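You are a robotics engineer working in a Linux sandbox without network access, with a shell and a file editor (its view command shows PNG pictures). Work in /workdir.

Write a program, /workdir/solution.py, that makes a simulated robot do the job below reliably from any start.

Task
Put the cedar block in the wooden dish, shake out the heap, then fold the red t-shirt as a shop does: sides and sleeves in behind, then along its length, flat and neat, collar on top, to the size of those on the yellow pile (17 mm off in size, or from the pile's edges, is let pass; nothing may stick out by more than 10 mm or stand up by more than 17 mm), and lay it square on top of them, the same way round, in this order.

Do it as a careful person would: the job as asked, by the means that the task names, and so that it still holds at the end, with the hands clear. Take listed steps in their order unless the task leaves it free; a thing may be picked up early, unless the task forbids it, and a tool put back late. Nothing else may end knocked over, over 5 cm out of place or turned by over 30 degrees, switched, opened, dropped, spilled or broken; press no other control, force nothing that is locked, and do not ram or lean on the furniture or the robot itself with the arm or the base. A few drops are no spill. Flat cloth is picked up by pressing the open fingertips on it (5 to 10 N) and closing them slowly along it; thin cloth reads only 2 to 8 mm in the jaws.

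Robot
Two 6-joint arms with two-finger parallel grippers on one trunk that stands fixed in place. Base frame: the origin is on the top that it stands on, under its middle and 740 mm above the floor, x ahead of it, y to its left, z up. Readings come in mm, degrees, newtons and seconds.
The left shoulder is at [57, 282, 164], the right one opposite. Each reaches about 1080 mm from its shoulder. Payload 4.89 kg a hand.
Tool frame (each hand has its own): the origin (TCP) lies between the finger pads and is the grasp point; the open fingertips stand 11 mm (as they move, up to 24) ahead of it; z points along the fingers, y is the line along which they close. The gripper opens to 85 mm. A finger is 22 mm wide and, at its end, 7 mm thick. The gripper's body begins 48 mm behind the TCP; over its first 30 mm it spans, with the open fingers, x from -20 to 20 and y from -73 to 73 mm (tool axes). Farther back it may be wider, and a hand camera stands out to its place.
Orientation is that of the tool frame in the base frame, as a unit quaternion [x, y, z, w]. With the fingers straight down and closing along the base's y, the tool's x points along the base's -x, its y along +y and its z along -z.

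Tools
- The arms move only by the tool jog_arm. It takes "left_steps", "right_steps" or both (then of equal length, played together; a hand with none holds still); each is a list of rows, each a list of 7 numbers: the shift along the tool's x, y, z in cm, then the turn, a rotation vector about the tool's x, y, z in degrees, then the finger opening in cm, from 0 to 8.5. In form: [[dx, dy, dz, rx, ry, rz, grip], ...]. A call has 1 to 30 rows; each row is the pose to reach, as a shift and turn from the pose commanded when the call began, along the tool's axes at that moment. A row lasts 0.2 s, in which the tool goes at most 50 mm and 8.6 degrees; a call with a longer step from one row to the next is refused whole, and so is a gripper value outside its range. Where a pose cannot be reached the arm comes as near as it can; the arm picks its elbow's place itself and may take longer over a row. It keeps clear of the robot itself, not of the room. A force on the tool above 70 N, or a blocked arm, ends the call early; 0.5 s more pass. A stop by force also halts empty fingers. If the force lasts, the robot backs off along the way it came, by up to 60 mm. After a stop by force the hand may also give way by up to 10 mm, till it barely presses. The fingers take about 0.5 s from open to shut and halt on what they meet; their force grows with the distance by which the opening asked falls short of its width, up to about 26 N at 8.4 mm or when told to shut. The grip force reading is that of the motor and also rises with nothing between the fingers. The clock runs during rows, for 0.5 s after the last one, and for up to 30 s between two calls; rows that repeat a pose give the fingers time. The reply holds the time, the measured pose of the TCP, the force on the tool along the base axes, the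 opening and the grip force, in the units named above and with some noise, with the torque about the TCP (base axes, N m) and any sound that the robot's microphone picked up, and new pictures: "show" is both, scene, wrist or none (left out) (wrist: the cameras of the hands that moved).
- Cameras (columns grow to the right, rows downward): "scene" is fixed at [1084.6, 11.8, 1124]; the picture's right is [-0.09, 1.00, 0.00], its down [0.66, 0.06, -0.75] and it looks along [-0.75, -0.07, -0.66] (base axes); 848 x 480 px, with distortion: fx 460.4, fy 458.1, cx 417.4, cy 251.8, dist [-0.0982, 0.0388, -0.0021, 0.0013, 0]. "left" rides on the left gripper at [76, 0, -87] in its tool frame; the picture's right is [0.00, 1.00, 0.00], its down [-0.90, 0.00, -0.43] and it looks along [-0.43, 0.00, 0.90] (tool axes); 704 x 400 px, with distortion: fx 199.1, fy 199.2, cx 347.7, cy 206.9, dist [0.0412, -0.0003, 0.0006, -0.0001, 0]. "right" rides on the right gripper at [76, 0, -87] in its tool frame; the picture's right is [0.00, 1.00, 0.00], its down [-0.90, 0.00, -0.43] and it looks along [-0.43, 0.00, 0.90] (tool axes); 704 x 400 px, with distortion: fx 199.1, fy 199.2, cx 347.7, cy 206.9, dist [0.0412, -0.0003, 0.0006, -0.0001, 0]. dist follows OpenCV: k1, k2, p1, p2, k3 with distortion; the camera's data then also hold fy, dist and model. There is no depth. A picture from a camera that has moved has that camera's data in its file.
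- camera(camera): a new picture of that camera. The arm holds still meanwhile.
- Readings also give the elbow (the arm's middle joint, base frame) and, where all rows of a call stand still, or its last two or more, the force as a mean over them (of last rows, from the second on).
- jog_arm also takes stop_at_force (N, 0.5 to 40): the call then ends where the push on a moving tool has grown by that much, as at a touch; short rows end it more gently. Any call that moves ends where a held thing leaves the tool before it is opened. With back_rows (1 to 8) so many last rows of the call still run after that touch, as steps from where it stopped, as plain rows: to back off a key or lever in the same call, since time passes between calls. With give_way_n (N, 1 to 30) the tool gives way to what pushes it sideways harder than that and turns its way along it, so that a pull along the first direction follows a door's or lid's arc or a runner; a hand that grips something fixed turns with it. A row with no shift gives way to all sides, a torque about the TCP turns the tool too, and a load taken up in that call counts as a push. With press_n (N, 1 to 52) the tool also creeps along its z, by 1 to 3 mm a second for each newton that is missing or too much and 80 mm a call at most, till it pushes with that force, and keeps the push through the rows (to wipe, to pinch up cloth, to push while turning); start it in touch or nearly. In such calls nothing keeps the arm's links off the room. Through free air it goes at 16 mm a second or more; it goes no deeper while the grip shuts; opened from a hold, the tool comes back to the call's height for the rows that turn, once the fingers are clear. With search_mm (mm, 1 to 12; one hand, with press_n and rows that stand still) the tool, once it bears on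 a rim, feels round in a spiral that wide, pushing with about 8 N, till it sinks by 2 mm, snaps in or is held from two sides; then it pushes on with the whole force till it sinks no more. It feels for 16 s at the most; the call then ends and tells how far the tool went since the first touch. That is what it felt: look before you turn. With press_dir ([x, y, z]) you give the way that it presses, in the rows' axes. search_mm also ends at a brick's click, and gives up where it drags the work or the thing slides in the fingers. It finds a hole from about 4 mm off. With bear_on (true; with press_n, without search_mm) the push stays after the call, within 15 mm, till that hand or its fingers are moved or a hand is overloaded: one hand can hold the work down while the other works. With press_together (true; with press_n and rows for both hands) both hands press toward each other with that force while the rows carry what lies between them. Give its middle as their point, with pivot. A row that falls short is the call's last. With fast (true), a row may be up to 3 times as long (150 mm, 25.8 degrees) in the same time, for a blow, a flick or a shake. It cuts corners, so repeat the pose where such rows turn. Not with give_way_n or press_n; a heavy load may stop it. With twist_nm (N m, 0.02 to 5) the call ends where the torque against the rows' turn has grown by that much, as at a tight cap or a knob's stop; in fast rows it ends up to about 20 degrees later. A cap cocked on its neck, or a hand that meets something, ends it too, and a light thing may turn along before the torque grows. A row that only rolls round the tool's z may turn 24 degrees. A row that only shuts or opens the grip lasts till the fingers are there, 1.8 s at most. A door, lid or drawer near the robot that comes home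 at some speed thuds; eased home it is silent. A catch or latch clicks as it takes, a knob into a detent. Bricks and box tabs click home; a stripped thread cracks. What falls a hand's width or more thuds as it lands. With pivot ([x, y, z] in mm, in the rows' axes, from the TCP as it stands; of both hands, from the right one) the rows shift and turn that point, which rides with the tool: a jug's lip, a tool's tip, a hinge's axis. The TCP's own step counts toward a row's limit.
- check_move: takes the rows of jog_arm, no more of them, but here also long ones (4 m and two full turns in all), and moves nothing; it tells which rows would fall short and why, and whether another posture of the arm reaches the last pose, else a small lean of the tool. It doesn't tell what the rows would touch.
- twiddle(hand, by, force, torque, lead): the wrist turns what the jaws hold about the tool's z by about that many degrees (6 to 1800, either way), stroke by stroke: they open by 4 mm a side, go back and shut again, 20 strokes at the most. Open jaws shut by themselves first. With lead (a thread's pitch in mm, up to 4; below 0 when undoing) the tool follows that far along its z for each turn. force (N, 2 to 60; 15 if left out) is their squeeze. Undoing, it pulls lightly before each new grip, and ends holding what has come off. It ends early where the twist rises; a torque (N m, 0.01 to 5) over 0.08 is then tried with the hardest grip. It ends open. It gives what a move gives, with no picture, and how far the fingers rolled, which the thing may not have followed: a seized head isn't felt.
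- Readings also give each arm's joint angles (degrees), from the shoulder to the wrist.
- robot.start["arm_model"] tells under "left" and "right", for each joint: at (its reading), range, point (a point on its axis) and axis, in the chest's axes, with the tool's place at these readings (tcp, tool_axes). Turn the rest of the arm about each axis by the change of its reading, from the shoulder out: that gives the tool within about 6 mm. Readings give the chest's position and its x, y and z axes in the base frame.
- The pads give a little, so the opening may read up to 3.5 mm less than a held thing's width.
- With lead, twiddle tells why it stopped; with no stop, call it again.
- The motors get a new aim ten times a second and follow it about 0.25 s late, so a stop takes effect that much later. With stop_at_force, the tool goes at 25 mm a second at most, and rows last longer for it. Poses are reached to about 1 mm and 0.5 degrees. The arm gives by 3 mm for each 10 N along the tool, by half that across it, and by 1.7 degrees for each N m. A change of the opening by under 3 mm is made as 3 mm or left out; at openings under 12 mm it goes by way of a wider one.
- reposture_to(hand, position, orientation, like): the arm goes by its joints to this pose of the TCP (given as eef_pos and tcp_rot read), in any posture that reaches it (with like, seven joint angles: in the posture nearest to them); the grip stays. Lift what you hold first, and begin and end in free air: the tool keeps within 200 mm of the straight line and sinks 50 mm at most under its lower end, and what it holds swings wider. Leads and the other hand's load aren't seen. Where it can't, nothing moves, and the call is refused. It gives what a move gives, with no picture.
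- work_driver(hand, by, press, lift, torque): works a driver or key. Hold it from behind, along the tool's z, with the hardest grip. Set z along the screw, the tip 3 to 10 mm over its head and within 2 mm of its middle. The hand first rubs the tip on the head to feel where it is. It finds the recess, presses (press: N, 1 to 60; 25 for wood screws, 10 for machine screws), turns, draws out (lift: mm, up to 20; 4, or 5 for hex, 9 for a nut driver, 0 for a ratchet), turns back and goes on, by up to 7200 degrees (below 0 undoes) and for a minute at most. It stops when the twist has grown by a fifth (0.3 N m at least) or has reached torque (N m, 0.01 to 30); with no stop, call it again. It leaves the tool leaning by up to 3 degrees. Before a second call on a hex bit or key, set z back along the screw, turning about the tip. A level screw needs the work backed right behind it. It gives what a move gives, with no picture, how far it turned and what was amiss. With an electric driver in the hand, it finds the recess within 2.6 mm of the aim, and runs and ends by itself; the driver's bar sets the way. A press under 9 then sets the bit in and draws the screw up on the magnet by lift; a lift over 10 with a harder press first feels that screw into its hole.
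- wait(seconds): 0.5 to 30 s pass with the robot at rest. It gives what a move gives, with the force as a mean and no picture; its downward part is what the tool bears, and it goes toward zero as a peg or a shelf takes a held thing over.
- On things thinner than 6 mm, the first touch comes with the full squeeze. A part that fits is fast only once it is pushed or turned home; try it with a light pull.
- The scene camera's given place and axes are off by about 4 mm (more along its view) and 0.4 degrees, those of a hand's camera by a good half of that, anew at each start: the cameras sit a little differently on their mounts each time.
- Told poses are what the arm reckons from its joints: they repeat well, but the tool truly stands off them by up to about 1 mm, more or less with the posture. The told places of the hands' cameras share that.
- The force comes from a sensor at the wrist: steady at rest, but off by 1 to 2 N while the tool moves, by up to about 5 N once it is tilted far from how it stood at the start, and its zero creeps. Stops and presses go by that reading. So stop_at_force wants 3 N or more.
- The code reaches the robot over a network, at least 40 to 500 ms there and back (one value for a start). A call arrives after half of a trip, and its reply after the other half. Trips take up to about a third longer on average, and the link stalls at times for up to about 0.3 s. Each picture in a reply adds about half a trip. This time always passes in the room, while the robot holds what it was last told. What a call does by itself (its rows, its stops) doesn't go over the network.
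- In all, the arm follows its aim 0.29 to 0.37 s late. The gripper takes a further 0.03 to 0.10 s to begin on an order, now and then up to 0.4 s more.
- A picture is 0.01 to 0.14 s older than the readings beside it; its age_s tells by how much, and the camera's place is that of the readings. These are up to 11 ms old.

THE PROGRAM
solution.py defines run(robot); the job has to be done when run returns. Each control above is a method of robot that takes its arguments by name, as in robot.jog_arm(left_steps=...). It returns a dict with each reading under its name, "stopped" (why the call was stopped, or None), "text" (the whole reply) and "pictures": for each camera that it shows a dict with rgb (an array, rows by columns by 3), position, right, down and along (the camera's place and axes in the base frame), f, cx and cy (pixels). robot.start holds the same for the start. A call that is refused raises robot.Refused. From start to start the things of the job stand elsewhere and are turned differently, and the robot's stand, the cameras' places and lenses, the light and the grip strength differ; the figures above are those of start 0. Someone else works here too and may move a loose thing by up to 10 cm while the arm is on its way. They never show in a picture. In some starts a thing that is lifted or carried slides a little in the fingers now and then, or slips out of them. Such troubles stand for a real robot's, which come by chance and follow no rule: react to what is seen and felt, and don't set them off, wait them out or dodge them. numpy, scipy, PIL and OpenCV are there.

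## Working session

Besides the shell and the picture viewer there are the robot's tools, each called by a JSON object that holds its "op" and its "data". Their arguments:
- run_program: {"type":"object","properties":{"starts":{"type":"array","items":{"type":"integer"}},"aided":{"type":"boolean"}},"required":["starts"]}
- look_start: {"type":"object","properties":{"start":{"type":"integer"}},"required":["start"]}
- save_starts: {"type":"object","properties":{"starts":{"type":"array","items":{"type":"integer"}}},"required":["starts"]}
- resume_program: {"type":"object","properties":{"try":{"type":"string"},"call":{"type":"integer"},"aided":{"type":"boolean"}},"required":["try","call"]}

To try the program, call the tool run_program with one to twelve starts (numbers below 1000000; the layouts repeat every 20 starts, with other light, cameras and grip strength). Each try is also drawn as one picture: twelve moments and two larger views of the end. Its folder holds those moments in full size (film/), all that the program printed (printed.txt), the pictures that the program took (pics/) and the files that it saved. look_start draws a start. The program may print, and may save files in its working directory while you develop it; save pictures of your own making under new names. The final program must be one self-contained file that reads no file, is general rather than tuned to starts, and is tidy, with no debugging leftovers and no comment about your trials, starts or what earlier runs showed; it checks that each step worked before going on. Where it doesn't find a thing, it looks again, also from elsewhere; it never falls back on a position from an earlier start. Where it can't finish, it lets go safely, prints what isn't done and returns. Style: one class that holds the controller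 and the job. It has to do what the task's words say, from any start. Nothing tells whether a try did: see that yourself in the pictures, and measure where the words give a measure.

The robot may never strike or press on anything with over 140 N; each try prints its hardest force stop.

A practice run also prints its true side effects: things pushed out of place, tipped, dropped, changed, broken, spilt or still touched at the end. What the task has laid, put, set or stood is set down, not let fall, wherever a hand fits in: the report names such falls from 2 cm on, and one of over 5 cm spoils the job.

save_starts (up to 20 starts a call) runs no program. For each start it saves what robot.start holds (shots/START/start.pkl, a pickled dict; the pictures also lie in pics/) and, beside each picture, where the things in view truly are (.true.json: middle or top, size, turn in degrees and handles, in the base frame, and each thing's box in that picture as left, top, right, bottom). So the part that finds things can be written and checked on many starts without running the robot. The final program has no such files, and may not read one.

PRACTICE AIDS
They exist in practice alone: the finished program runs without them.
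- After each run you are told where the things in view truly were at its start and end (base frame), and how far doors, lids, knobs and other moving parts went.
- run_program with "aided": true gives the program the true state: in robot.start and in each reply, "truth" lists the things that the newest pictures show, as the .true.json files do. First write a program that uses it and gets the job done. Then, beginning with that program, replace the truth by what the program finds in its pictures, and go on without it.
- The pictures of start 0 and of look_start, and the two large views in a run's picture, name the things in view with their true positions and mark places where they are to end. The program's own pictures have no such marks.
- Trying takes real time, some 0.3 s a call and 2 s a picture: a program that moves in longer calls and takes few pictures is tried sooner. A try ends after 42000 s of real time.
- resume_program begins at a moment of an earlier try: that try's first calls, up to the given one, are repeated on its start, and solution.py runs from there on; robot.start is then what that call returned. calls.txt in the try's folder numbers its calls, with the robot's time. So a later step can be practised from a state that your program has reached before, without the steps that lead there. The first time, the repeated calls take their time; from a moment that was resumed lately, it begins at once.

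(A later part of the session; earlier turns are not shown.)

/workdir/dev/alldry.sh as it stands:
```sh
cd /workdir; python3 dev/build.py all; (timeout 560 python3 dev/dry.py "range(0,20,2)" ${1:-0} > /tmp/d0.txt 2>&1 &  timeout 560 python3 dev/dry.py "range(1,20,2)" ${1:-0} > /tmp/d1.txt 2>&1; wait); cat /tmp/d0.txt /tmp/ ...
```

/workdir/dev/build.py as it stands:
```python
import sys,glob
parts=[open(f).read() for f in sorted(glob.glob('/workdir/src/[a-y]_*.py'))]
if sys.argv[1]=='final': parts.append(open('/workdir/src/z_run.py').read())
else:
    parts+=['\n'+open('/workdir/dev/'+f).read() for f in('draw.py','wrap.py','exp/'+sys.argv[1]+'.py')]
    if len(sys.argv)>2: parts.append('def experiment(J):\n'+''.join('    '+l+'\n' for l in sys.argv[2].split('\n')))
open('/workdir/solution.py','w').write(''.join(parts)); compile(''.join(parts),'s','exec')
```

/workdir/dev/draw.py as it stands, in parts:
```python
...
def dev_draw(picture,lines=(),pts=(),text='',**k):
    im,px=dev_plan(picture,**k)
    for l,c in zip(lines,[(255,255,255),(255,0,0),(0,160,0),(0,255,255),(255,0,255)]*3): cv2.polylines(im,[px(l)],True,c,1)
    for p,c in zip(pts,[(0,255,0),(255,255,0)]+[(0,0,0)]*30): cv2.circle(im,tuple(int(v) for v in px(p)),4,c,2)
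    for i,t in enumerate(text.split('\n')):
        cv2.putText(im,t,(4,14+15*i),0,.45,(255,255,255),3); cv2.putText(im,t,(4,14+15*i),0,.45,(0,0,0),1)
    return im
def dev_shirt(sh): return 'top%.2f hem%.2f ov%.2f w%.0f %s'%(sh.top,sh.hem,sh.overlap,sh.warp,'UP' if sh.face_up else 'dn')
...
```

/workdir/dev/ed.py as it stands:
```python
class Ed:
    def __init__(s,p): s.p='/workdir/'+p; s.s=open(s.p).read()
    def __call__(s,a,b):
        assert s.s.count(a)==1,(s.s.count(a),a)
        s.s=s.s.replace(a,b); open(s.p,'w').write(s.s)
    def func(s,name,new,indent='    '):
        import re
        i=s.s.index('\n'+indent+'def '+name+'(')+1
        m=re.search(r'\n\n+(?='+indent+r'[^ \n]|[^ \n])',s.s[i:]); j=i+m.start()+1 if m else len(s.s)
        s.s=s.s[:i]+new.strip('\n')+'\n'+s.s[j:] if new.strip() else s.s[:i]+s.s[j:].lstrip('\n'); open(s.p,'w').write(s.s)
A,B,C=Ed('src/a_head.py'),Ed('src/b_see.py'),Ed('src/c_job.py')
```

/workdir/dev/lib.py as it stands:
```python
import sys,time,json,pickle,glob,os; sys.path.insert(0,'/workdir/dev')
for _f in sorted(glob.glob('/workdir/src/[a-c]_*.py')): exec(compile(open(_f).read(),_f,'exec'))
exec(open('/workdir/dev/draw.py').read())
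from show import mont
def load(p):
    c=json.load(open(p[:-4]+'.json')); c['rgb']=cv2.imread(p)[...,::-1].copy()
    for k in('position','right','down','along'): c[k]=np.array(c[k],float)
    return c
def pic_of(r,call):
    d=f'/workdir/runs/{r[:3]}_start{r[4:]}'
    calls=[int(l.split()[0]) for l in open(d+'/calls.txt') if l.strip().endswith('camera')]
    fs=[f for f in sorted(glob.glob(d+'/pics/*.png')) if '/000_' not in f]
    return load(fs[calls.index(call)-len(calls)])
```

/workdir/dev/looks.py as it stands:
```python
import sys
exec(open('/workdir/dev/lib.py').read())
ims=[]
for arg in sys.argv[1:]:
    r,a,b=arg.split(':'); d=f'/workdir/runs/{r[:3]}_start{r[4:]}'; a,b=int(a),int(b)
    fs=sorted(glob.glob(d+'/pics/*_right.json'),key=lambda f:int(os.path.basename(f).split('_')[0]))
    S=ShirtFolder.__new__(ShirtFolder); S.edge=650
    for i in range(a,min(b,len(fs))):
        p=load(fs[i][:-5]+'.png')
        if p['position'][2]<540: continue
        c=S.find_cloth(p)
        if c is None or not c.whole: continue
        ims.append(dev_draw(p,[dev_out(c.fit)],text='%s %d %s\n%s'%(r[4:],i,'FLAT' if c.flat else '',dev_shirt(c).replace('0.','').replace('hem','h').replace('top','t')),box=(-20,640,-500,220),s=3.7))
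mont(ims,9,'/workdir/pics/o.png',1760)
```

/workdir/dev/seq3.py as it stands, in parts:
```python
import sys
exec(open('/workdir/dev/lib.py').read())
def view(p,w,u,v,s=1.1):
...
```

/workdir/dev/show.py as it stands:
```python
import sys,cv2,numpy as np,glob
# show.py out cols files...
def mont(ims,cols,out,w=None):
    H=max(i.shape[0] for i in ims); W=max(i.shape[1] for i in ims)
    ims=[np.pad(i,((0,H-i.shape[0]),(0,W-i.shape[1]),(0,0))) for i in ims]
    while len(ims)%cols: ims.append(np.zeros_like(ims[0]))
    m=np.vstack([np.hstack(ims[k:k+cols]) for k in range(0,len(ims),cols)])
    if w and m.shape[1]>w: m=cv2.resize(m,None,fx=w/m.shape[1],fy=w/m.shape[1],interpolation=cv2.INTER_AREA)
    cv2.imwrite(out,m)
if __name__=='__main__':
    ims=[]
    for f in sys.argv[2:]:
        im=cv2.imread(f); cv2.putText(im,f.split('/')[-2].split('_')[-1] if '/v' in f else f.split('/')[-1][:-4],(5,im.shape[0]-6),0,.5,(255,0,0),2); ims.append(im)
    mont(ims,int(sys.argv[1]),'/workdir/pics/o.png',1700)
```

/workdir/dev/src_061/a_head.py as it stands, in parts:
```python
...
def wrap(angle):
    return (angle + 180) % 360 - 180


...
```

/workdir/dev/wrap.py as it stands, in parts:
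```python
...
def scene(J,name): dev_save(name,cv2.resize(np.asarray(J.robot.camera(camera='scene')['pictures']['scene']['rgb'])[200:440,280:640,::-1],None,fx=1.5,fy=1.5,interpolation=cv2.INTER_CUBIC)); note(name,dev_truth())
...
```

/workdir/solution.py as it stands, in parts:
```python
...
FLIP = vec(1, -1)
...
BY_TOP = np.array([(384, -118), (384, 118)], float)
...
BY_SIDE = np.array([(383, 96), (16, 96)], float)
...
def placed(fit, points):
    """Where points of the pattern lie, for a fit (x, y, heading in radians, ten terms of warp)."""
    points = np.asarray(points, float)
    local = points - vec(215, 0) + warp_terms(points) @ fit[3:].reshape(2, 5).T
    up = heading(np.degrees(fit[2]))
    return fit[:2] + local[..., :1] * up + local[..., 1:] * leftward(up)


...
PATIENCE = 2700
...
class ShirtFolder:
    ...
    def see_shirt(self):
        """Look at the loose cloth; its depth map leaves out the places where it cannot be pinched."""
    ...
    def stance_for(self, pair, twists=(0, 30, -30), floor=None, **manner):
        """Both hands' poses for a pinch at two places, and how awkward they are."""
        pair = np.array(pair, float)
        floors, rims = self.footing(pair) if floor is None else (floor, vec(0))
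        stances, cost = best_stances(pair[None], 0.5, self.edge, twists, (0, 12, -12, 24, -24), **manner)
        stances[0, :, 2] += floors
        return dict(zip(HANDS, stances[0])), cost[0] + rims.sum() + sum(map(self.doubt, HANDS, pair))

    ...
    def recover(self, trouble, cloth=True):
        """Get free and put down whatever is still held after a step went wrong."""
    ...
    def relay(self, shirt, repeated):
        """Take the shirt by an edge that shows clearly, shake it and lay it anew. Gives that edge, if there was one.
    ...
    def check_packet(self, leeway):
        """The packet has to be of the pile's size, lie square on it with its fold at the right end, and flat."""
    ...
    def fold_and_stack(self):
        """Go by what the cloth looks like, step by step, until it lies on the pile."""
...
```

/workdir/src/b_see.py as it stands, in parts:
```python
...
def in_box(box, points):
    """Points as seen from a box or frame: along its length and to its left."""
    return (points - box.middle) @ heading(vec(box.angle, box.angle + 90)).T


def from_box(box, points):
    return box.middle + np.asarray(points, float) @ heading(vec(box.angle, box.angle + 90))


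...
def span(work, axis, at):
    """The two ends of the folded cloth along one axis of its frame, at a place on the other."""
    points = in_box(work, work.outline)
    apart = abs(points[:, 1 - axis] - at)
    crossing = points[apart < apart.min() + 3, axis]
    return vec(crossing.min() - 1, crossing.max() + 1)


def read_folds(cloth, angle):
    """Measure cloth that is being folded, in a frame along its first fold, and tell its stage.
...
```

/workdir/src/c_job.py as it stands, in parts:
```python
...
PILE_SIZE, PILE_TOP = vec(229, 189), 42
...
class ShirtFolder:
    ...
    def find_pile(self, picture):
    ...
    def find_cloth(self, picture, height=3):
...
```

View /workdir/pics/o.png

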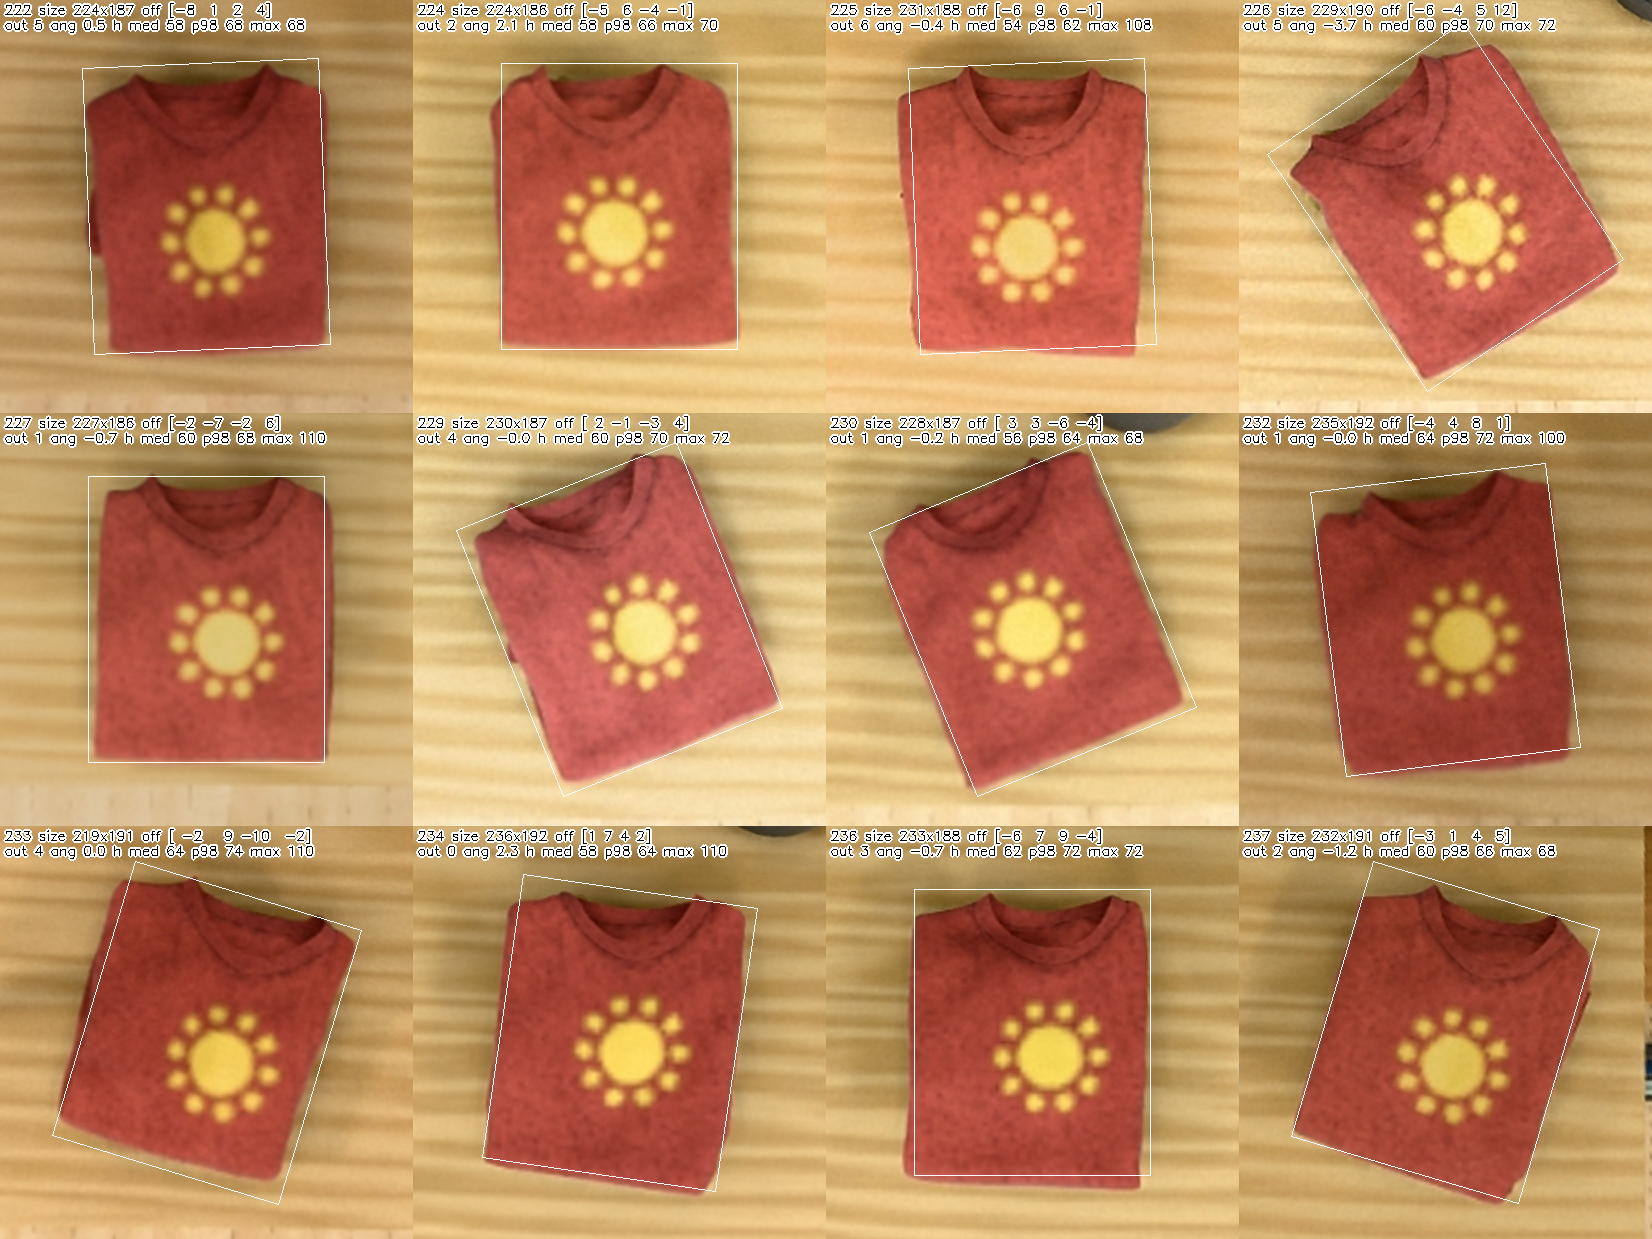

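```bash
cd /workdir; cat > dev/rej.py <<'EOF'
import sys
exec(open('/workdir/dev/lib.py').read())
ims=[]
for d in sys.argv[1:]:
    fs=sorted(glob.glob(d+'/pics/*_right.json'),key=lambda f:int(os.path.basename(f).split('_')[0]))
    Z=[json.load(open(f))['position'][2] for f in fs]
    S=ShirtFolder.__new__(ShirtFolder); S.edge=650
    for i in range(8,len(fs)-1):
        if not(460<Z[i]<520 and Z[i+1]>540): continue
        k=max(j for j in range(i) if Z[j]>540)
        for j in sorted({k,max(i-1,k),i}):
            p=load(fs[j][:-5]+'.png'); c=S.find_cloth(p,3 if j==k else 7); m=c.middle
            if j==k: t=dev_shirt(c)
            else:
                w=read_folds(c,102); A=in_box(w,w.outline)[:,0]; st=np.linspace(A.min()+35,A.max()-35,24); R,L=np.array([span(w,1,u) for u in st]).T; W=L-R
                t='%s L%.0f ptp%.0f\nW %.0f..%.0f low %.0f..%.0f up>%.0f'%(w.stage,w.size[0],np.ptp(L),W.min(),W.max(),W[:11].min(),W[:11].max(),W[10:-2].min())
            ims.append(dev_draw(p,text='%s %d %s'%(d[-3:],j,t),height=5,box=(m[0]-270,m[0]+270,m[1]-270,m[1]+270),s=1.86))
mont(ims,6,'/workdir/pics/o.png',1760)
EOF
python3 dev/rej.py runs/061_start236 runs/061_start232 runs/061_start237 runs/061_start222 runs/061_start225 runs/061_start229
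```

```text
(no output)
```

View /workdir/pics/o.png

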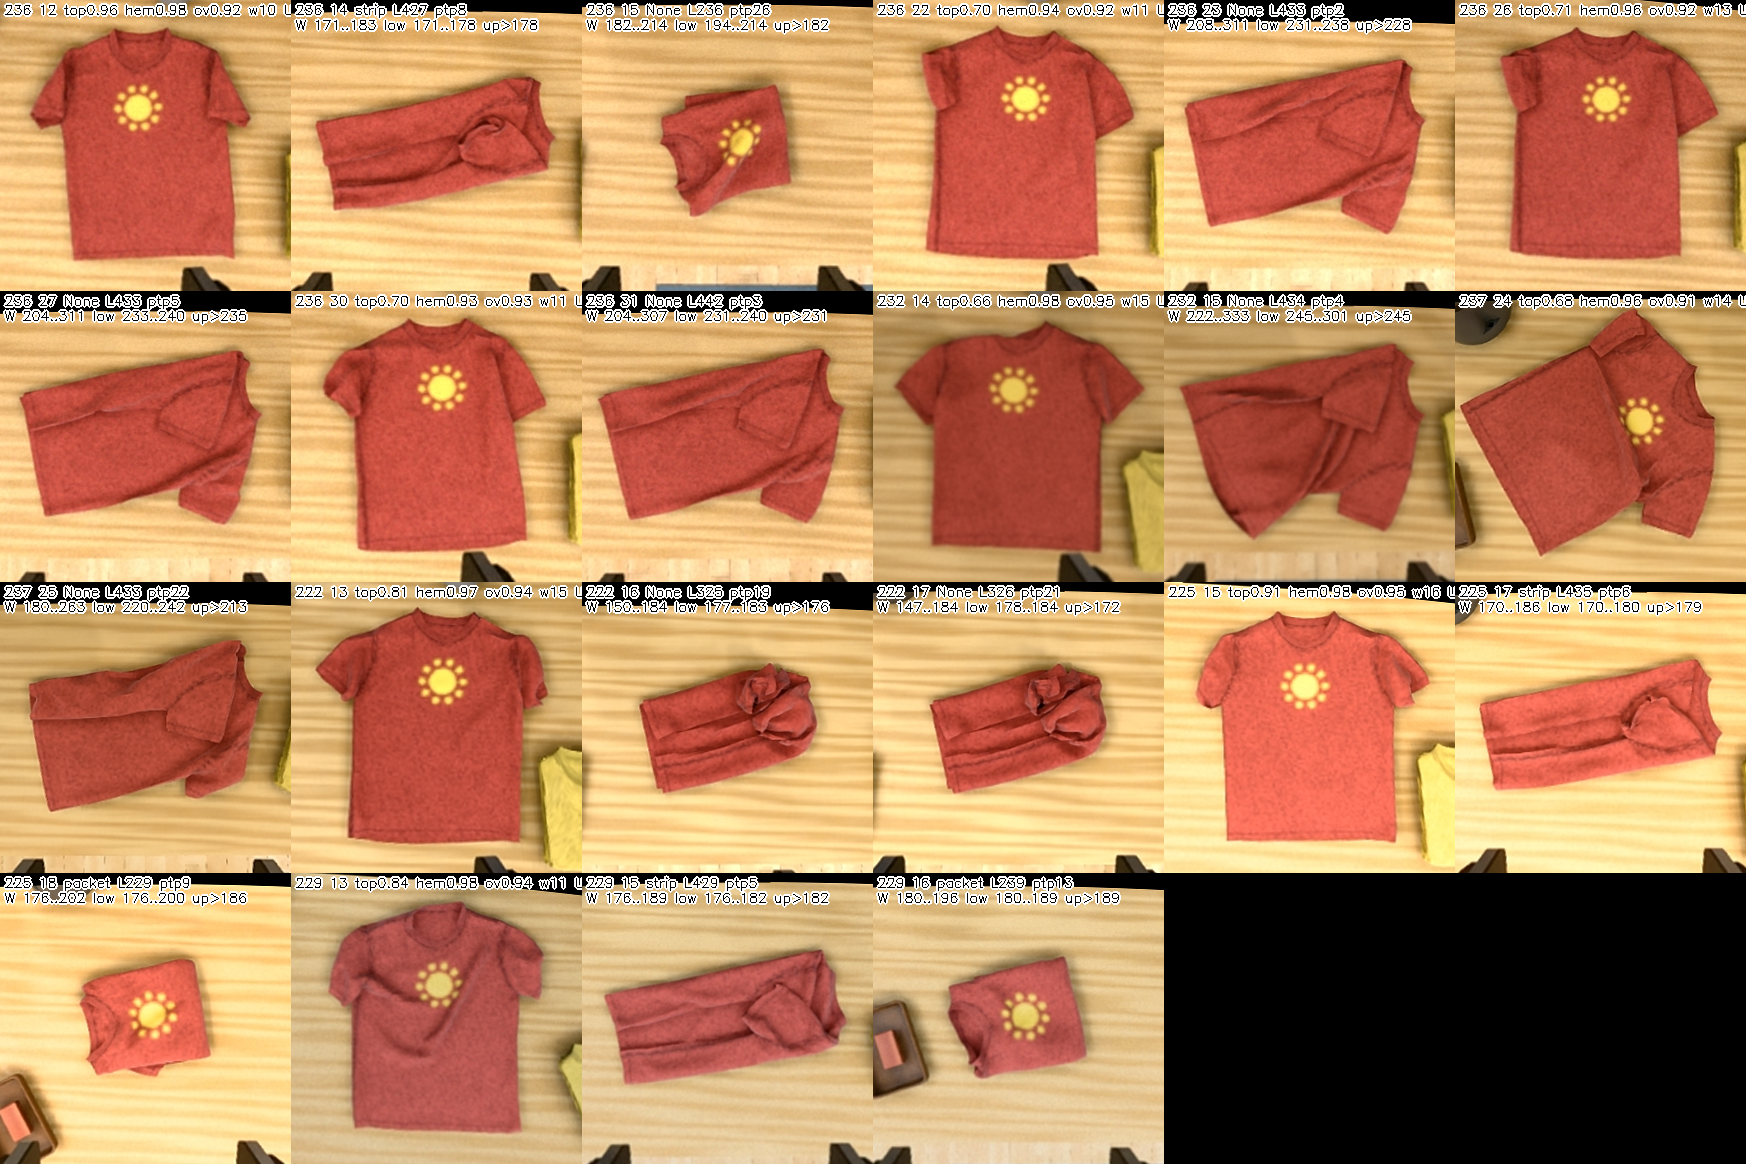

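```bash
cd /workdir; python3 dev/looks.py 061_237:9:40 061_234:9:40 061_236:23:40
```

```text
(no output)
```

View /workdir/pics/o.png

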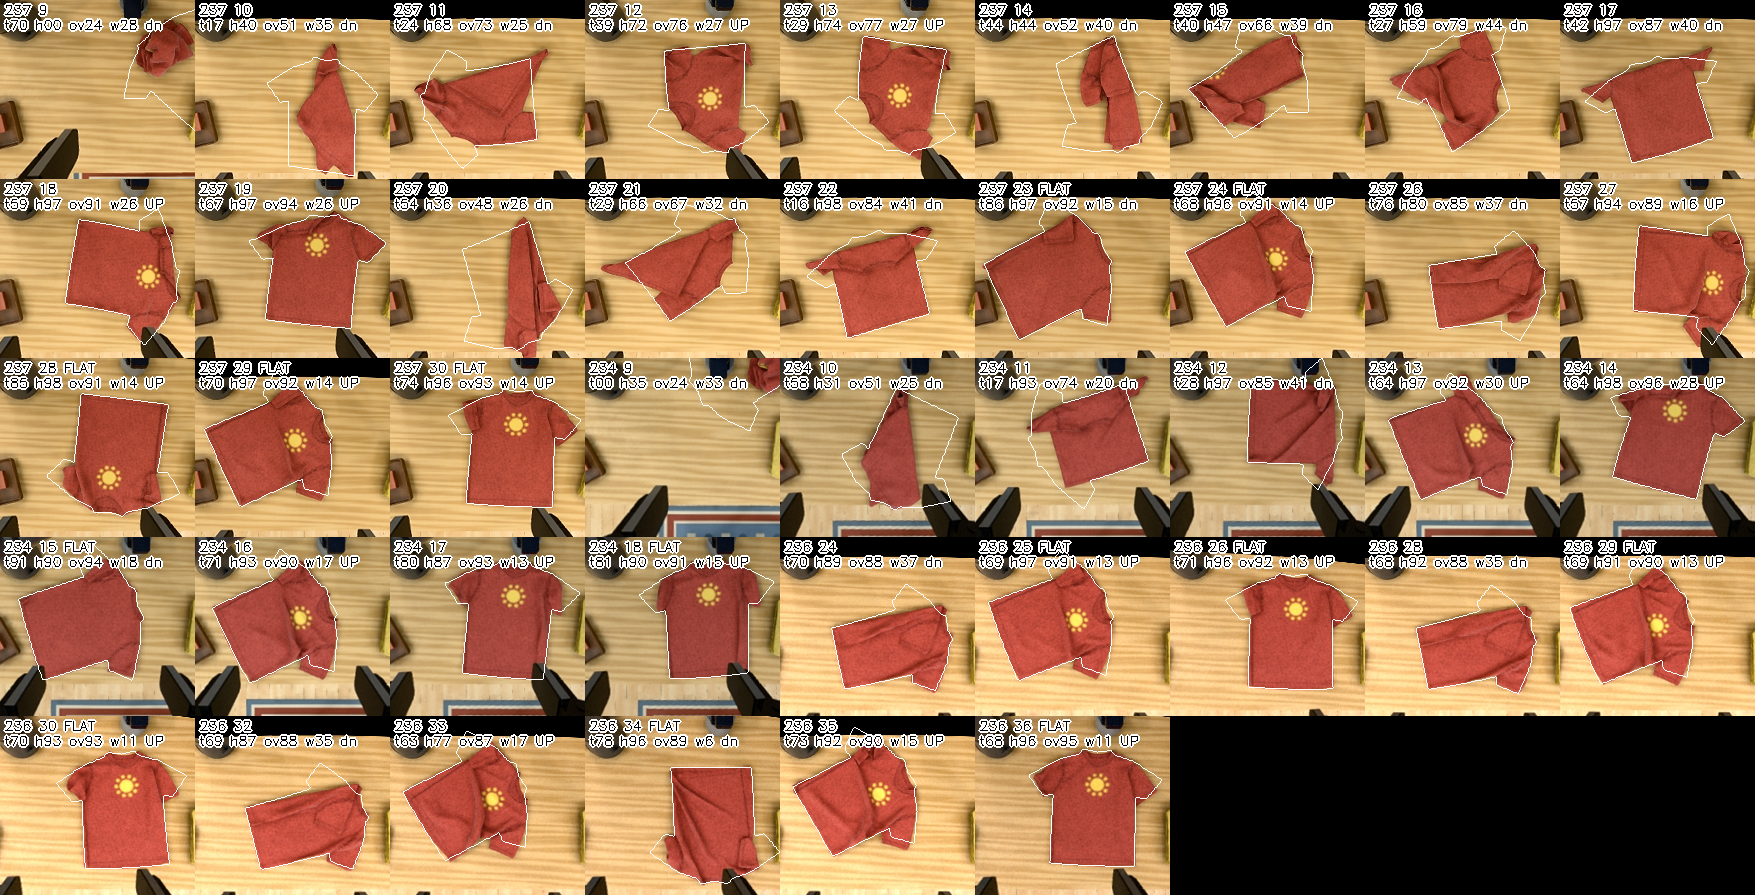

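```bash
cd /workdir; python3 - <<'EOF'
exec(open('/workdir/dev/ed.py').read())
C.func('shake_out','''
    def shake_out(self):
        """Work the cloth until it lies flat and face up; gives the stance for its first fold.

        It is hung by one tip at first and whenever laying it anew gains nothing, so that its two layers fall free.
        """
        lays = []
        for count in range(20):
            try:
                shirt = self.see_shirt()
                if (lays and lays[-1] is BY_TOP or count > 16) and shirt.face_up and shirt.flat:
                    stance, cost = self.stance_for(placed(shirt.fit, BY_SIDE * FLIP + ((0, 3), (0, 9))), (0, 20, -20))
                    if cost < 900:
                        return stance
                self.setbacks += count > 5
                repeated = len(lays) > 1 and lays[-1] is lays[-2]
                held = self.relay(shirt, repeated) if count and len(lays) < 8 else None
                lays = [] if held is None else lays + [held]
                if held is None:
                    (self.open_up if count and self.ends and not repeated else self.draw_out)(shirt)
            except RuntimeError as trouble:
                self.recover(trouble)
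        raise RuntimeError("the shirt does not come to lie flat")
''')
C.func('do_shirt','''
    def do_shirt(self):
        """Begin anew until the packet passes; the margin kept to the task's limits shrinks as time goes by."""
        for _ in range(12):
            if self.reply["time_s"] > PATIENCE:
                break
            try:
                self.fold_and_stack()
                return self.check_packet(np.interp(self.reply["time_s"] / PATIENCE, (0.15, 0.5), (13, 15)))
            except RuntimeError as trouble:
                self.recover(trouble)
        raise RuntimeError("the shirt does not come to lie neatly")
''')
EOF
diff -r dev/src_061 src; sh dev/alldry.sh 4 | grep -v '\[\] \[ done'; python3 dev/build.py final; cp -r src dev/src_062; tail -5 solution.py; grep -c "DEV\|truth\|open(" solution.py
```

```text
diff -r dev/src_061/c_job.py src/c_job.py
588,589c588,592
<         """Work the cloth until it lies flat and face up; gives the stance for its first fold."""
<         self.ends, lays = [], []
---
>         """Work the cloth until it lies flat and face up; gives the stance for its first fold.
> 
>         It is hung by one tip at first and whenever laying it anew gains nothing, so that its two layers fall free.
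>         """
>         lays = []
593c596
<                 if (lays and lays[-1] is BY_TOP or count > 11) and shirt.face_up and shirt.flat:
---
>                 if (lays and lays[-1] is BY_TOP or count > 16) and shirt.face_up and shirt.flat:
599c602
<                 held = self.relay(shirt, repeated) if len(lays) < 8 else None
---
>                 held = self.relay(shirt, repeated) if count and len(lays) < 8 else None
602c605
<                     (self.open_up if self.ends and not repeated else self.draw_out)(shirt)
---
>                     (self.open_up if count and self.ends and not repeated else self.draw_out)(shirt)
785c788,789
<         for leeway in (13, 14, 15, 15, 16, 16, 16):
---
>         """Begin anew until the packet passes; the margin kept to the task's limits shrinks as time goes by."""
>         for _ in range(12):
790c794
<                 return self.check_packet(leeway)
---
>                 return self.check_packet(np.interp(self.reply["time_s"] / PATIENCE, (0.15, 0.5), (13, 15)))
6 ok 414 13	    [oh270d Hnd SfU TnU Sfd SfU TnU] [take draw open rela rela rela rela rela rela firs seco coll stac tow stac] [[83 -85 72] [176 -213 114]] [-0.4] [ done]
5 ok 291 7	    [oh180U HnU TnU] [take draw open rela rela firs seco coll stac tow stac] [[153 -50 90] [282 -143 102]] [-4.9] [ done]
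        print("not done: " + "; ".join(to_do) if to_do else "done")


def run(robot):
    ShirtFolder(robot).run()
0
```

```bash
cd /workdir; cat src/a_head.py src/b_see.py src/c_job.py src/z_run.py | cmp - solution.py && echo "solution.py is the final build"; ls -d runs/06[12]* | tr '\n' ' '
```

```text
solution.py is the final build
runs/061_start222 runs/061_start224 runs/061_start225 runs/061_start226 runs/061_start227 runs/061_start229 runs/061_start230 runs/061_start232 runs/061_start233 runs/061_start234 runs/061_start236 runs/061_start237 
```

{"op": "run_program", "data": {"starts": [240,241,243,246,248,250,251,255,256,257,258,259]}}

```text
start 240: the simulator could not run this start; take another

start 241: the simulator could not run this start; take another

start 243: the simulator could not run this start; take another

start 246: the simulator could not run this start; take another

start 248: the simulator could not run this start; take another

start 250: the simulator could not run this start; take another

start 251: the simulator could not run this start; take another

start 255: the simulator could not run this start; take another

start 256: the simulator could not run this start; take another

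start 257: the simulator could not run this start; take another

start 258: the simulator could not run this start; take another

start 259: the simulator could not run this start; take another
```

```bash
cd /workdir; ls -la runs | tail -16; df -h /workdir /tmp; du -sh runs; for d in runs/062*; do echo $d; ls $d | head -5; tail -2 $d/calls.txt; done 2>&1 | head -40
```

```text
drwxr-xr-x   4 agent agent 4096 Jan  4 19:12 061_start233
drwxr-xr-x   4 agent agent 4096 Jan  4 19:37 061_start234
drwxr-xr-x   4 agent agent 4096 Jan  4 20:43 061_start236
drwxr-xr-x   4 agent agent 4096 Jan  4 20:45 061_start237
drwxr-xr-x   4 agent agent 4096 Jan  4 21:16 062_start240
drwxr-xr-x   4 agent agent 4096 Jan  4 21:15 062_start241
drwxr-xr-x   4 agent agent 4096 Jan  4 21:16 062_start243
drwxr-xr-x   4 agent agent 4096 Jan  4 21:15 062_start246
drwxr-xr-x   4 agent agent 4096 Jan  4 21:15 062_start248
drwxr-xr-x   4 agent agent 4096 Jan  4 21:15 062_start250
drwxr-xr-x   4 agent agent 4096 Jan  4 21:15 062_start251
drwxr-xr-x   4 agent agent 4096 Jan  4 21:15 062_start255
drwxr-xr-x   4 agent agent 4096 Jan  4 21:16 062_start256
drwxr-xr-x   4 agent agent 4096 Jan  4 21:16 062_start257
drwxr-xr-x   4 agent agent 4096 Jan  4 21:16 062_start258
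drwxr-xr-x   4 agent agent 4096 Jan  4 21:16 062_start259
Filesystem      Size  Used Avail Use% Mounted on
/dev/vda        252G  3.7G   78G   5% /
/dev/vda        252G  3.7G   78G   5% /
2.1G	runs
runs/062_start240
pics
printed.txt
solution.py
tail: cannot open 'runs/062_start240/calls.txt' for reading: No such file or directory
runs/062_start241
pics
printed.txt
solution.py
tail: cannot open 'runs/062_start241/calls.txt' for reading: No such file or directory
runs/062_start243
pics
printed.txt
solution.py
tail: cannot open 'runs/062_start243/calls.txt' for reading: No such file or directory
runs/062_start246
pics
printed.txt
solution.py
tail: cannot open 'runs/062_start246/calls.txt' for reading: No such file or directory
runs/062_start248
pics
printed.txt
solution.py
tail: cannot open 'runs/062_start248/calls.txt' for reading: No such file or directory
runs/062_start250
pics
printed.txt
solution.py
tail: cannot open 'runs/062_start250/calls.txt' for reading: No such file or directory
runs/062_start251
pics
printed.txt
solution.py
tail: cannot open 'runs/062_start251/calls.txt' for reading: No such file or directory
runs/062_start255
pics
printed.txt
solution.py
tail: cannot open 'runs/062_start255/calls.txt' for reading: No such file or directory
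```

```bash
cd /workdir; for d in runs/062*; do echo "$d: $(ls $d/pics/*.png 2>/dev/null | wc -l) pictures, last $(ls $d/pics | tail -1), printed $(wc -c < $d/printed.txt) bytes"; head -c 400 $d/printed.txt; done
```

```text
runs/062_start240: 15 pictures, last 043_right.png, printed 0 bytes
runs/062_start241: 15 pictures, last 046_right.png, printed 0 bytes
runs/062_start243: 15 pictures, last 045_right.png, printed 0 bytes
runs/062_start246: 16 pictures, last 050_right.png, printed 0 bytes
runs/062_start248: 15 pictures, last 044_right.png, printed 0 bytes
runs/062_start250: 16 pictures, last 048_right.png, printed 0 bytes
runs/062_start251: 15 pictures, last 045_right.png, printed 0 bytes
runs/062_start255: 15 pictures, last 045_right.png, printed 0 bytes
runs/062_start256: 15 pictures, last 047_right.png, printed 0 bytes
runs/062_start257: 15 pictures, last 048_right.png, printed 0 bytes
runs/062_start258: 15 pictures, last 045_right.png, printed 0 bytes
runs/062_start259: 15 pictures, last 044_right.png, printed 0 bytes
```

{"op": "run_program", "data": {"starts": [261,268]}}

```text
start 261: the program ran to its end; ended at 342 s after 117 calls; force stops 0; side effects: none; picture: runs/063_start261/film.png
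truly, at the start (base frame, mm): cedar block middle [435.0, 156.0, 51.0], turned 109.0 degrees; wooden dish top [473.0, -518.0, 5.0], turned 71.0 degrees; red t-shirt middle [134.0, 201.0, 31.0], its own corners (two of the hem, then the upper outer ends) [[201.0, 194.0, 2.0], [142.0, 198.0, 2.0], [113.0, 303.0, 1.0], [178.0, 120.0, 1.0]], the middle of its top edge [35.0, 224.0, 2.0], 21% lying open; folded child t-shirt middle [417.0, 155.0, 31.0], turned 95.0 degrees; folded child t-shirt middle [419.0, 158.0, 10.0], turned 93.0 degrees; wooden dish middle [473.0, -518.0, 12.0], turned 71.0 degrees
truly, at the end (base frame, mm): cedar block middle [479.0, -518.0, 14.0], turned 162.0 degrees; wooden dish top [473.0, -518.0, 5.0], turned 71.0 degrees; red t-shirt middle [427.0, 152.0, 53.0], its own corners (two of the hem, then the upper outer ends) [[351.0, 99.0, 49.0], [355.0, 165.0, 49.0], [401.0, 115.0, 62.0], [410.0, 118.0, 46.0]], the middle of its top edge [309.0, 139.0, 43.0], 29% lying open; wooden dish middle [473.0, -518.0, 12.0], turned 71.0 degrees; folded child t-shirt middle [418.0, 155.0, 31.0], turned 95.0 degrees; folded child t-shirt middle [419.0, 158.0, 10.0], turned 93.0 degrees
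done

start 268: the program ran to its end; ended at 1144 s after 344 calls; force stops 0; side effects: none; picture: runs/063_start268/film.png
truly, at the start (base frame, mm): cedar block middle [466.0, 214.0, 51.0], turned 74.0 degrees; wooden dish top [479.0, -528.0, 5.0], turned 89.0 degrees; red t-shirt middle [102.0, 175.0, 31.0], its own corners (two of the hem, then the upper outer ends) [[168.0, 162.0, 2.0], [110.0, 171.0, 2.0], [90.0, 277.0, 1.0], [139.0, 90.0, 1.0]], the middle of its top edge [5.0, 205.0, 2.0], 21% lying open; folded child t-shirt middle [450.0, 224.0, 31.0], turned 60.0 degrees; folded child t-shirt middle [454.0, 225.0, 10.0], turned 58.0 degrees
truly, at the end (base frame, mm): cedar block middle [479.0, -532.0, 14.0], turned -1.0 degrees; wooden dish top [479.0, -528.0, 5.0], turned 89.0 degrees; red t-shirt middle [477.0, 202.0, 53.0], its own corners (two of the hem, then the upper outer ends) [[392.0, 222.0, 49.0], [430.0, 248.0, 48.0], [398.0, 189.0, 59.0], [423.0, 160.0, 54.0]], the middle of its top edge [384.0, 269.0, 43.0], 28% lying open; folded child t-shirt middle [476.0, 204.0, 31.0], turned 62.0 degrees; folded child t-shirt middle [454.0, 226.0, 10.0], turned 59.0 degrees; wooden dish middle [479.0, -528.0, 12.0], turned 89.0 degrees
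setback: the shirt has lost its shape
setback: the shirt does not lie square on the pile
done
```

```bash
cd /workdir; cat > dev/lefts.py <<'EOF'
import sys
exec(open('/workdir/dev/lib.py').read())
ims=[]
for d in sys.argv[1:]:
    fs=sorted(glob.glob(d+'/pics/*_left.png'),key=lambda f:int(os.path.basename(f).split('_')[0]))
    S=ShirtFolder.__new__(ShirtFolder); S.edge=650; first=None; last=-9
    for f in fs[1:]:
        p=load(f); n=int(os.path.basename(f).split('_')[0])
        if not 400<p['position'][2]<470 or n-last==1: continue
        last=n; q=S.find_pile(p); first=first or q; m=first.middle
        box=lambda b,s:from_box(b,np.array([(1,1),(1,-1),(-1,-1),(-1,1)])*s/2)
        t='%s #%d '%(d[-3:],n)+('' if q is None else 'pile %s %s %.1f'%(np.round(in_box(first,q.middle)),np.round(q.size),wrap(q.angle-first.angle))); print(t)
        ims.append(dev_draw(p,[box(first,PILE_SIZE)],text=t,height=34 if q else 50,box=(m[0]-185,m[0]+185,m[1]-185,m[1]+185),s=1.1))
mont(ims,5,'/workdir/pics/o.png',1700)
EOF
python3 dev/lefts.py runs/063_start268
```

```text
268 #27 pile [0. 0.] [222. 184.] 0.0
268 #109 pile [-0. -0.] [222. 185.] -0.2
268 #118 pile [-0. -0.] [222. 185.] -0.2
268 #128 
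268 #138 
268 #229 pile [ 1. -1.] [222. 185.] -0.2
268 #237 pile [ 1. -1.] [223. 185.] 0.0
268 #246 
268 #255 
268 #362 pile [-20.   5.] [246. 193.] -1.2
268 #370 pile [-21.   5.] [244. 192.] -1.2
268 #379 
268 #388 
```

View /workdir/pics/o.png

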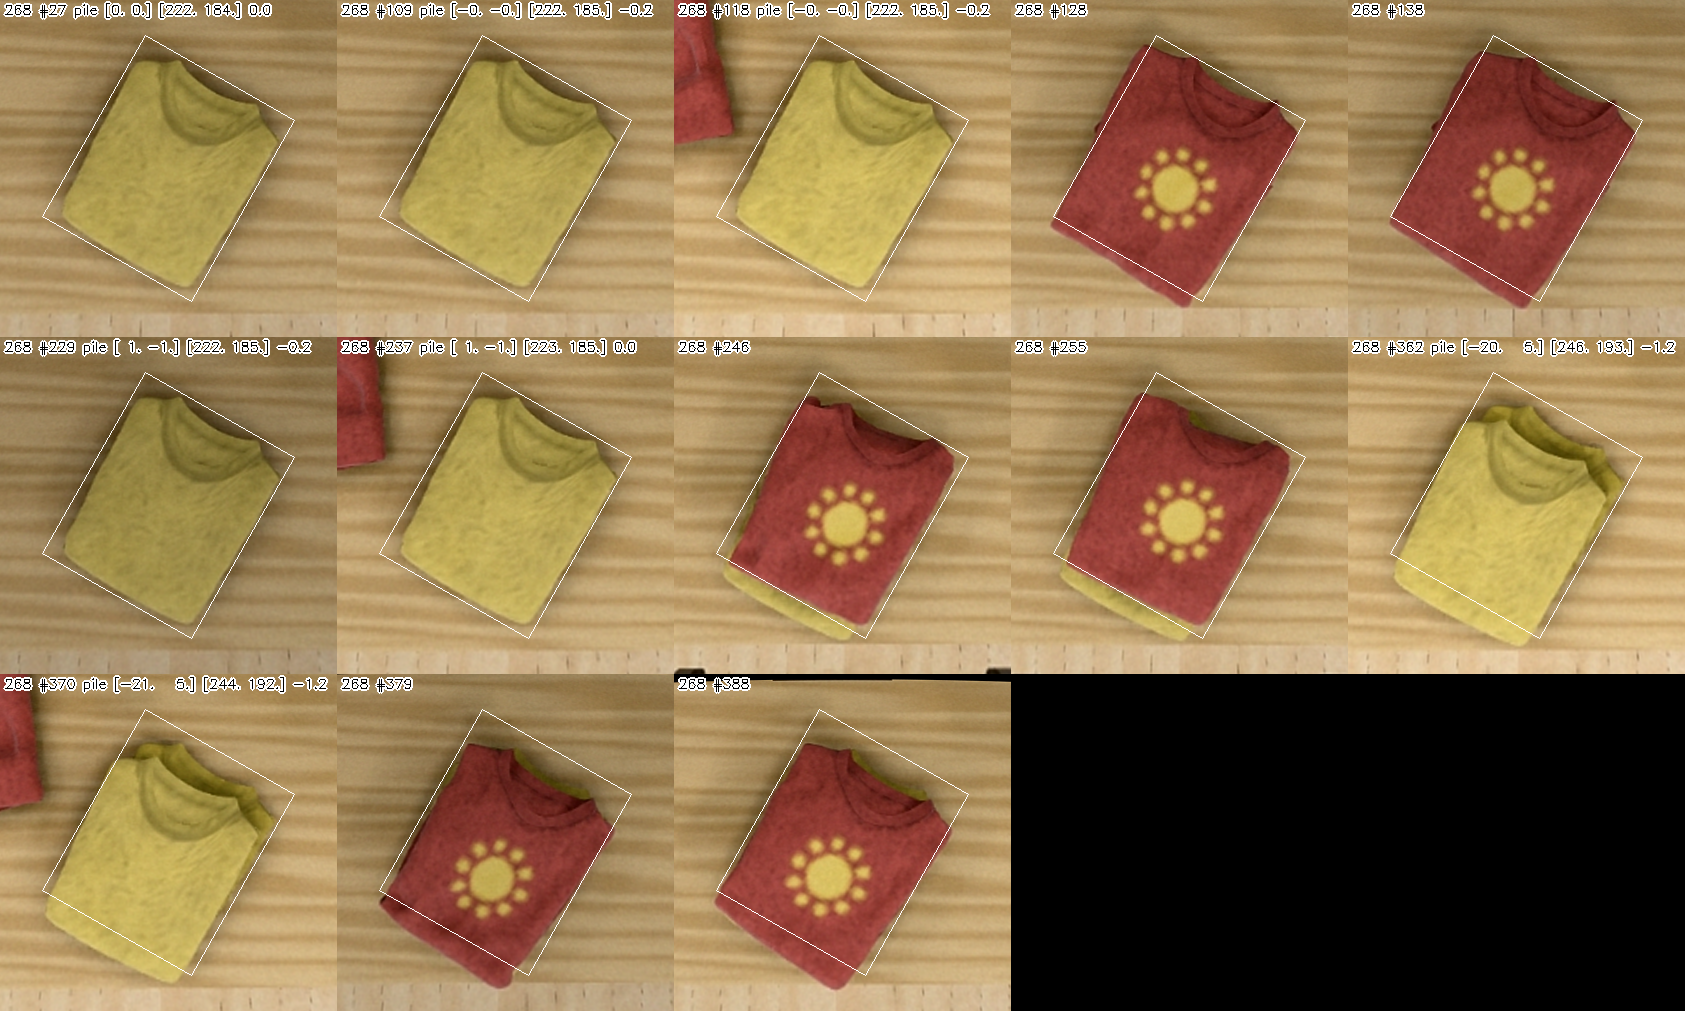

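```bash
cd /workdir; python3 dev/endchk.py runs/063_start261; for d in runs/063_start261 runs/063_start268 runs/061_start236 runs/060_start216; do echo $d; ls -l --time-style=+%H:%M $d/pics/*.png | awk '{print $6, $7}' | sed 's/ .*\// /' | awk 'NR%8==1' | tr '\n' ';'; ls -l --time-style=+%H:%M $d/film.png | awk '{print $6}'; done; python3 - <<'EOF'
import json,glob
f=sorted(glob.glob('/workdir/shots/8/pics/*scene.true.json'))[0]
t=json.load(open(f)); t=t['things'] if isinstance(t,dict) else t
for x in t:
    if 'folded' in x['name']: print(x)
EOF
cat dev/exp/block.py
```

```text
261 size 237x191 off [6 3 0 1] out 1 ang -0.8 h med 64 p98 74 max 110 packet pile [416. 154.] 186
runs/063_start261
00:00 000_left.png;00:00 018_right.png;00:00 076_right.png;00:00 138_left.png;00:00
runs/063_start268
00:00 000_left.png;00:00 017_right.png;00:00 076_right.png;00:00 138_left.png;00:00 211_right.png;00:00 256_left.png;00:00 335_right.png;00:00 388_left.png;00:00
runs/061_start236
00:00 000_left.png;00:00 018_right.png;00:00 078_right.png;00:00 160_right.png;00:00 232_right.png;00:00 311_right.png;00:00 359_left.png;00:00
runs/060_start216
00:00 000_left.png;00:00 017_right.png;00:00 080_right.png;00:00 173_right.png;00:00 250_right.png;00:00 327_right.png;00:00 393_right.png;00:00 464_right.png;00:00 518_right.png;00:00 592_right.png;00:00 627_left.png;00:00
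{'name': 'folded child t-shirt', 'centre': [450.0, 224.0, 31.0], 'size': [189.0, 229.0, 21.0], 'yaw': 60.0, 'tilt': 0, 'foot_top_z': [21.0, 42.0], 'box': [350, 386, 460, 458]}
{'name': 'folded child t-shirt', 'centre': [454.0, 225.0, 10.0], 'size': [189.0, 229.0, 21.0], 'yaw': 58.0, 'tilt': 0, 'foot_top_z': [0.0, 21.0], 'box': [350, 407, 458, 466]}
def experiment(J):
    J.survey(); J.clear_pile(); note(DEV.truth.get('cedar block'),DEV.truth.get('wooden dish'))
    J.see_shirt(); _draw(J)
```

```bash
cd /workdir; cat > /tmp/ps.py <<'EOF'
import sys
exec(open('/workdir/dev/lib.py').read())
for d in sys.argv[1:]:
    fs=sorted(glob.glob(d+'/pics/*_left.png'),key=lambda f:int(os.path.basename(f).split('_')[0]))
    S=ShirtFolder.__new__(ShirtFolder); S.edge=650; first=None; out=[]
    for f in fs[1:]:
        if not 400<json.load(open(f[:-4]+'.json'))['position'][2]<470: continue
        q=S.find_pile(load(f))
        if q is None: continue
        first=first or q; out.append('%s%s%.0f'%(np.round(in_box(first,q.middle)).astype(int),np.round(q.size).astype(int),wrap(q.angle-first.angle)))
    print(d[-3:],' '.join(out),flush=True)
EOF
(python3 /tmp/ps.py runs/060_start* > /tmp/p1 & python3 /tmp/ps.py runs/061_start* > /tmp/p2; wait); cat /tmp/p1 /tmp/p2
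```

```text
200 [0 0][223 184]0 [0 0][223 184]0 [0 0][223 184]0
201 [0 0][219 183]0 [1 0][220 181]0 [1 0][221 182]0
203 [0 0][224 186]0 [0 0][224 188]-0 [-1 -1][224 186]-0 [ 0 -2][225 186]0 [-1  1][224 186]-0
206 [0 0][219 185]0 [ 0 -1][220 184]1 [ 0 -1][218 184]-0
208 [0 0][223 185]0 [2 2][223 185]-2
210 [0 0][230 192]0 [ 0 -3][230 190]4
211 [0 0][221 183]0 [1 1][219 183]0
214 [0 0][223 186]0 [0 0][223 187]1
215 [0 0][223 183]0 [0 0][222 184]-1 [ 0 -1][223 183]0
216 [0 0][222 184]0 [0 1][220 184]-1 [ 0 -3][222 182]0
218 [0 0][218 178]0 [1 1][221 184]-0 [2 0][222 183]1
219 [0 0][219 182]0 [0 0][219 182]0 [0 0][219 182]0
222 [0 0][219 183]0 [0 0][220 183]-0 [0 0][219 184]-0
224 [0 0][218 180]0 [0 0][218 180]0
225 [0 0][215 180]0 [ 0 -1][215 181]-0 [-2 -3][215 180]-0
226 [0 0][220 184]0 [0 0][220 185]1 [0 0][220 184]0
227 [0 0][218 182]0 [0 0][218 182]0
229 [0 0][219 184]0 [0 0][219 184]-0 [0 1][220 184]1
230 [0 0][220 182]0 [ 0 -1][221 182]0
232 [0 0][223 185]0 [0 0][222 185]-0 [ 0 -1][222 185]0
233 [0 0][223 186]0 [-1  0][223 185]0 [-1 -1][223 185]0
234 [0 0][222 185]0 [1 1][221 185]-1 [-1  1][222 185]-1
236 [0 0][222 186]0 [0 0][222 186]0
237 [0 0][221 186]0 [1 0][221 186]-0
```

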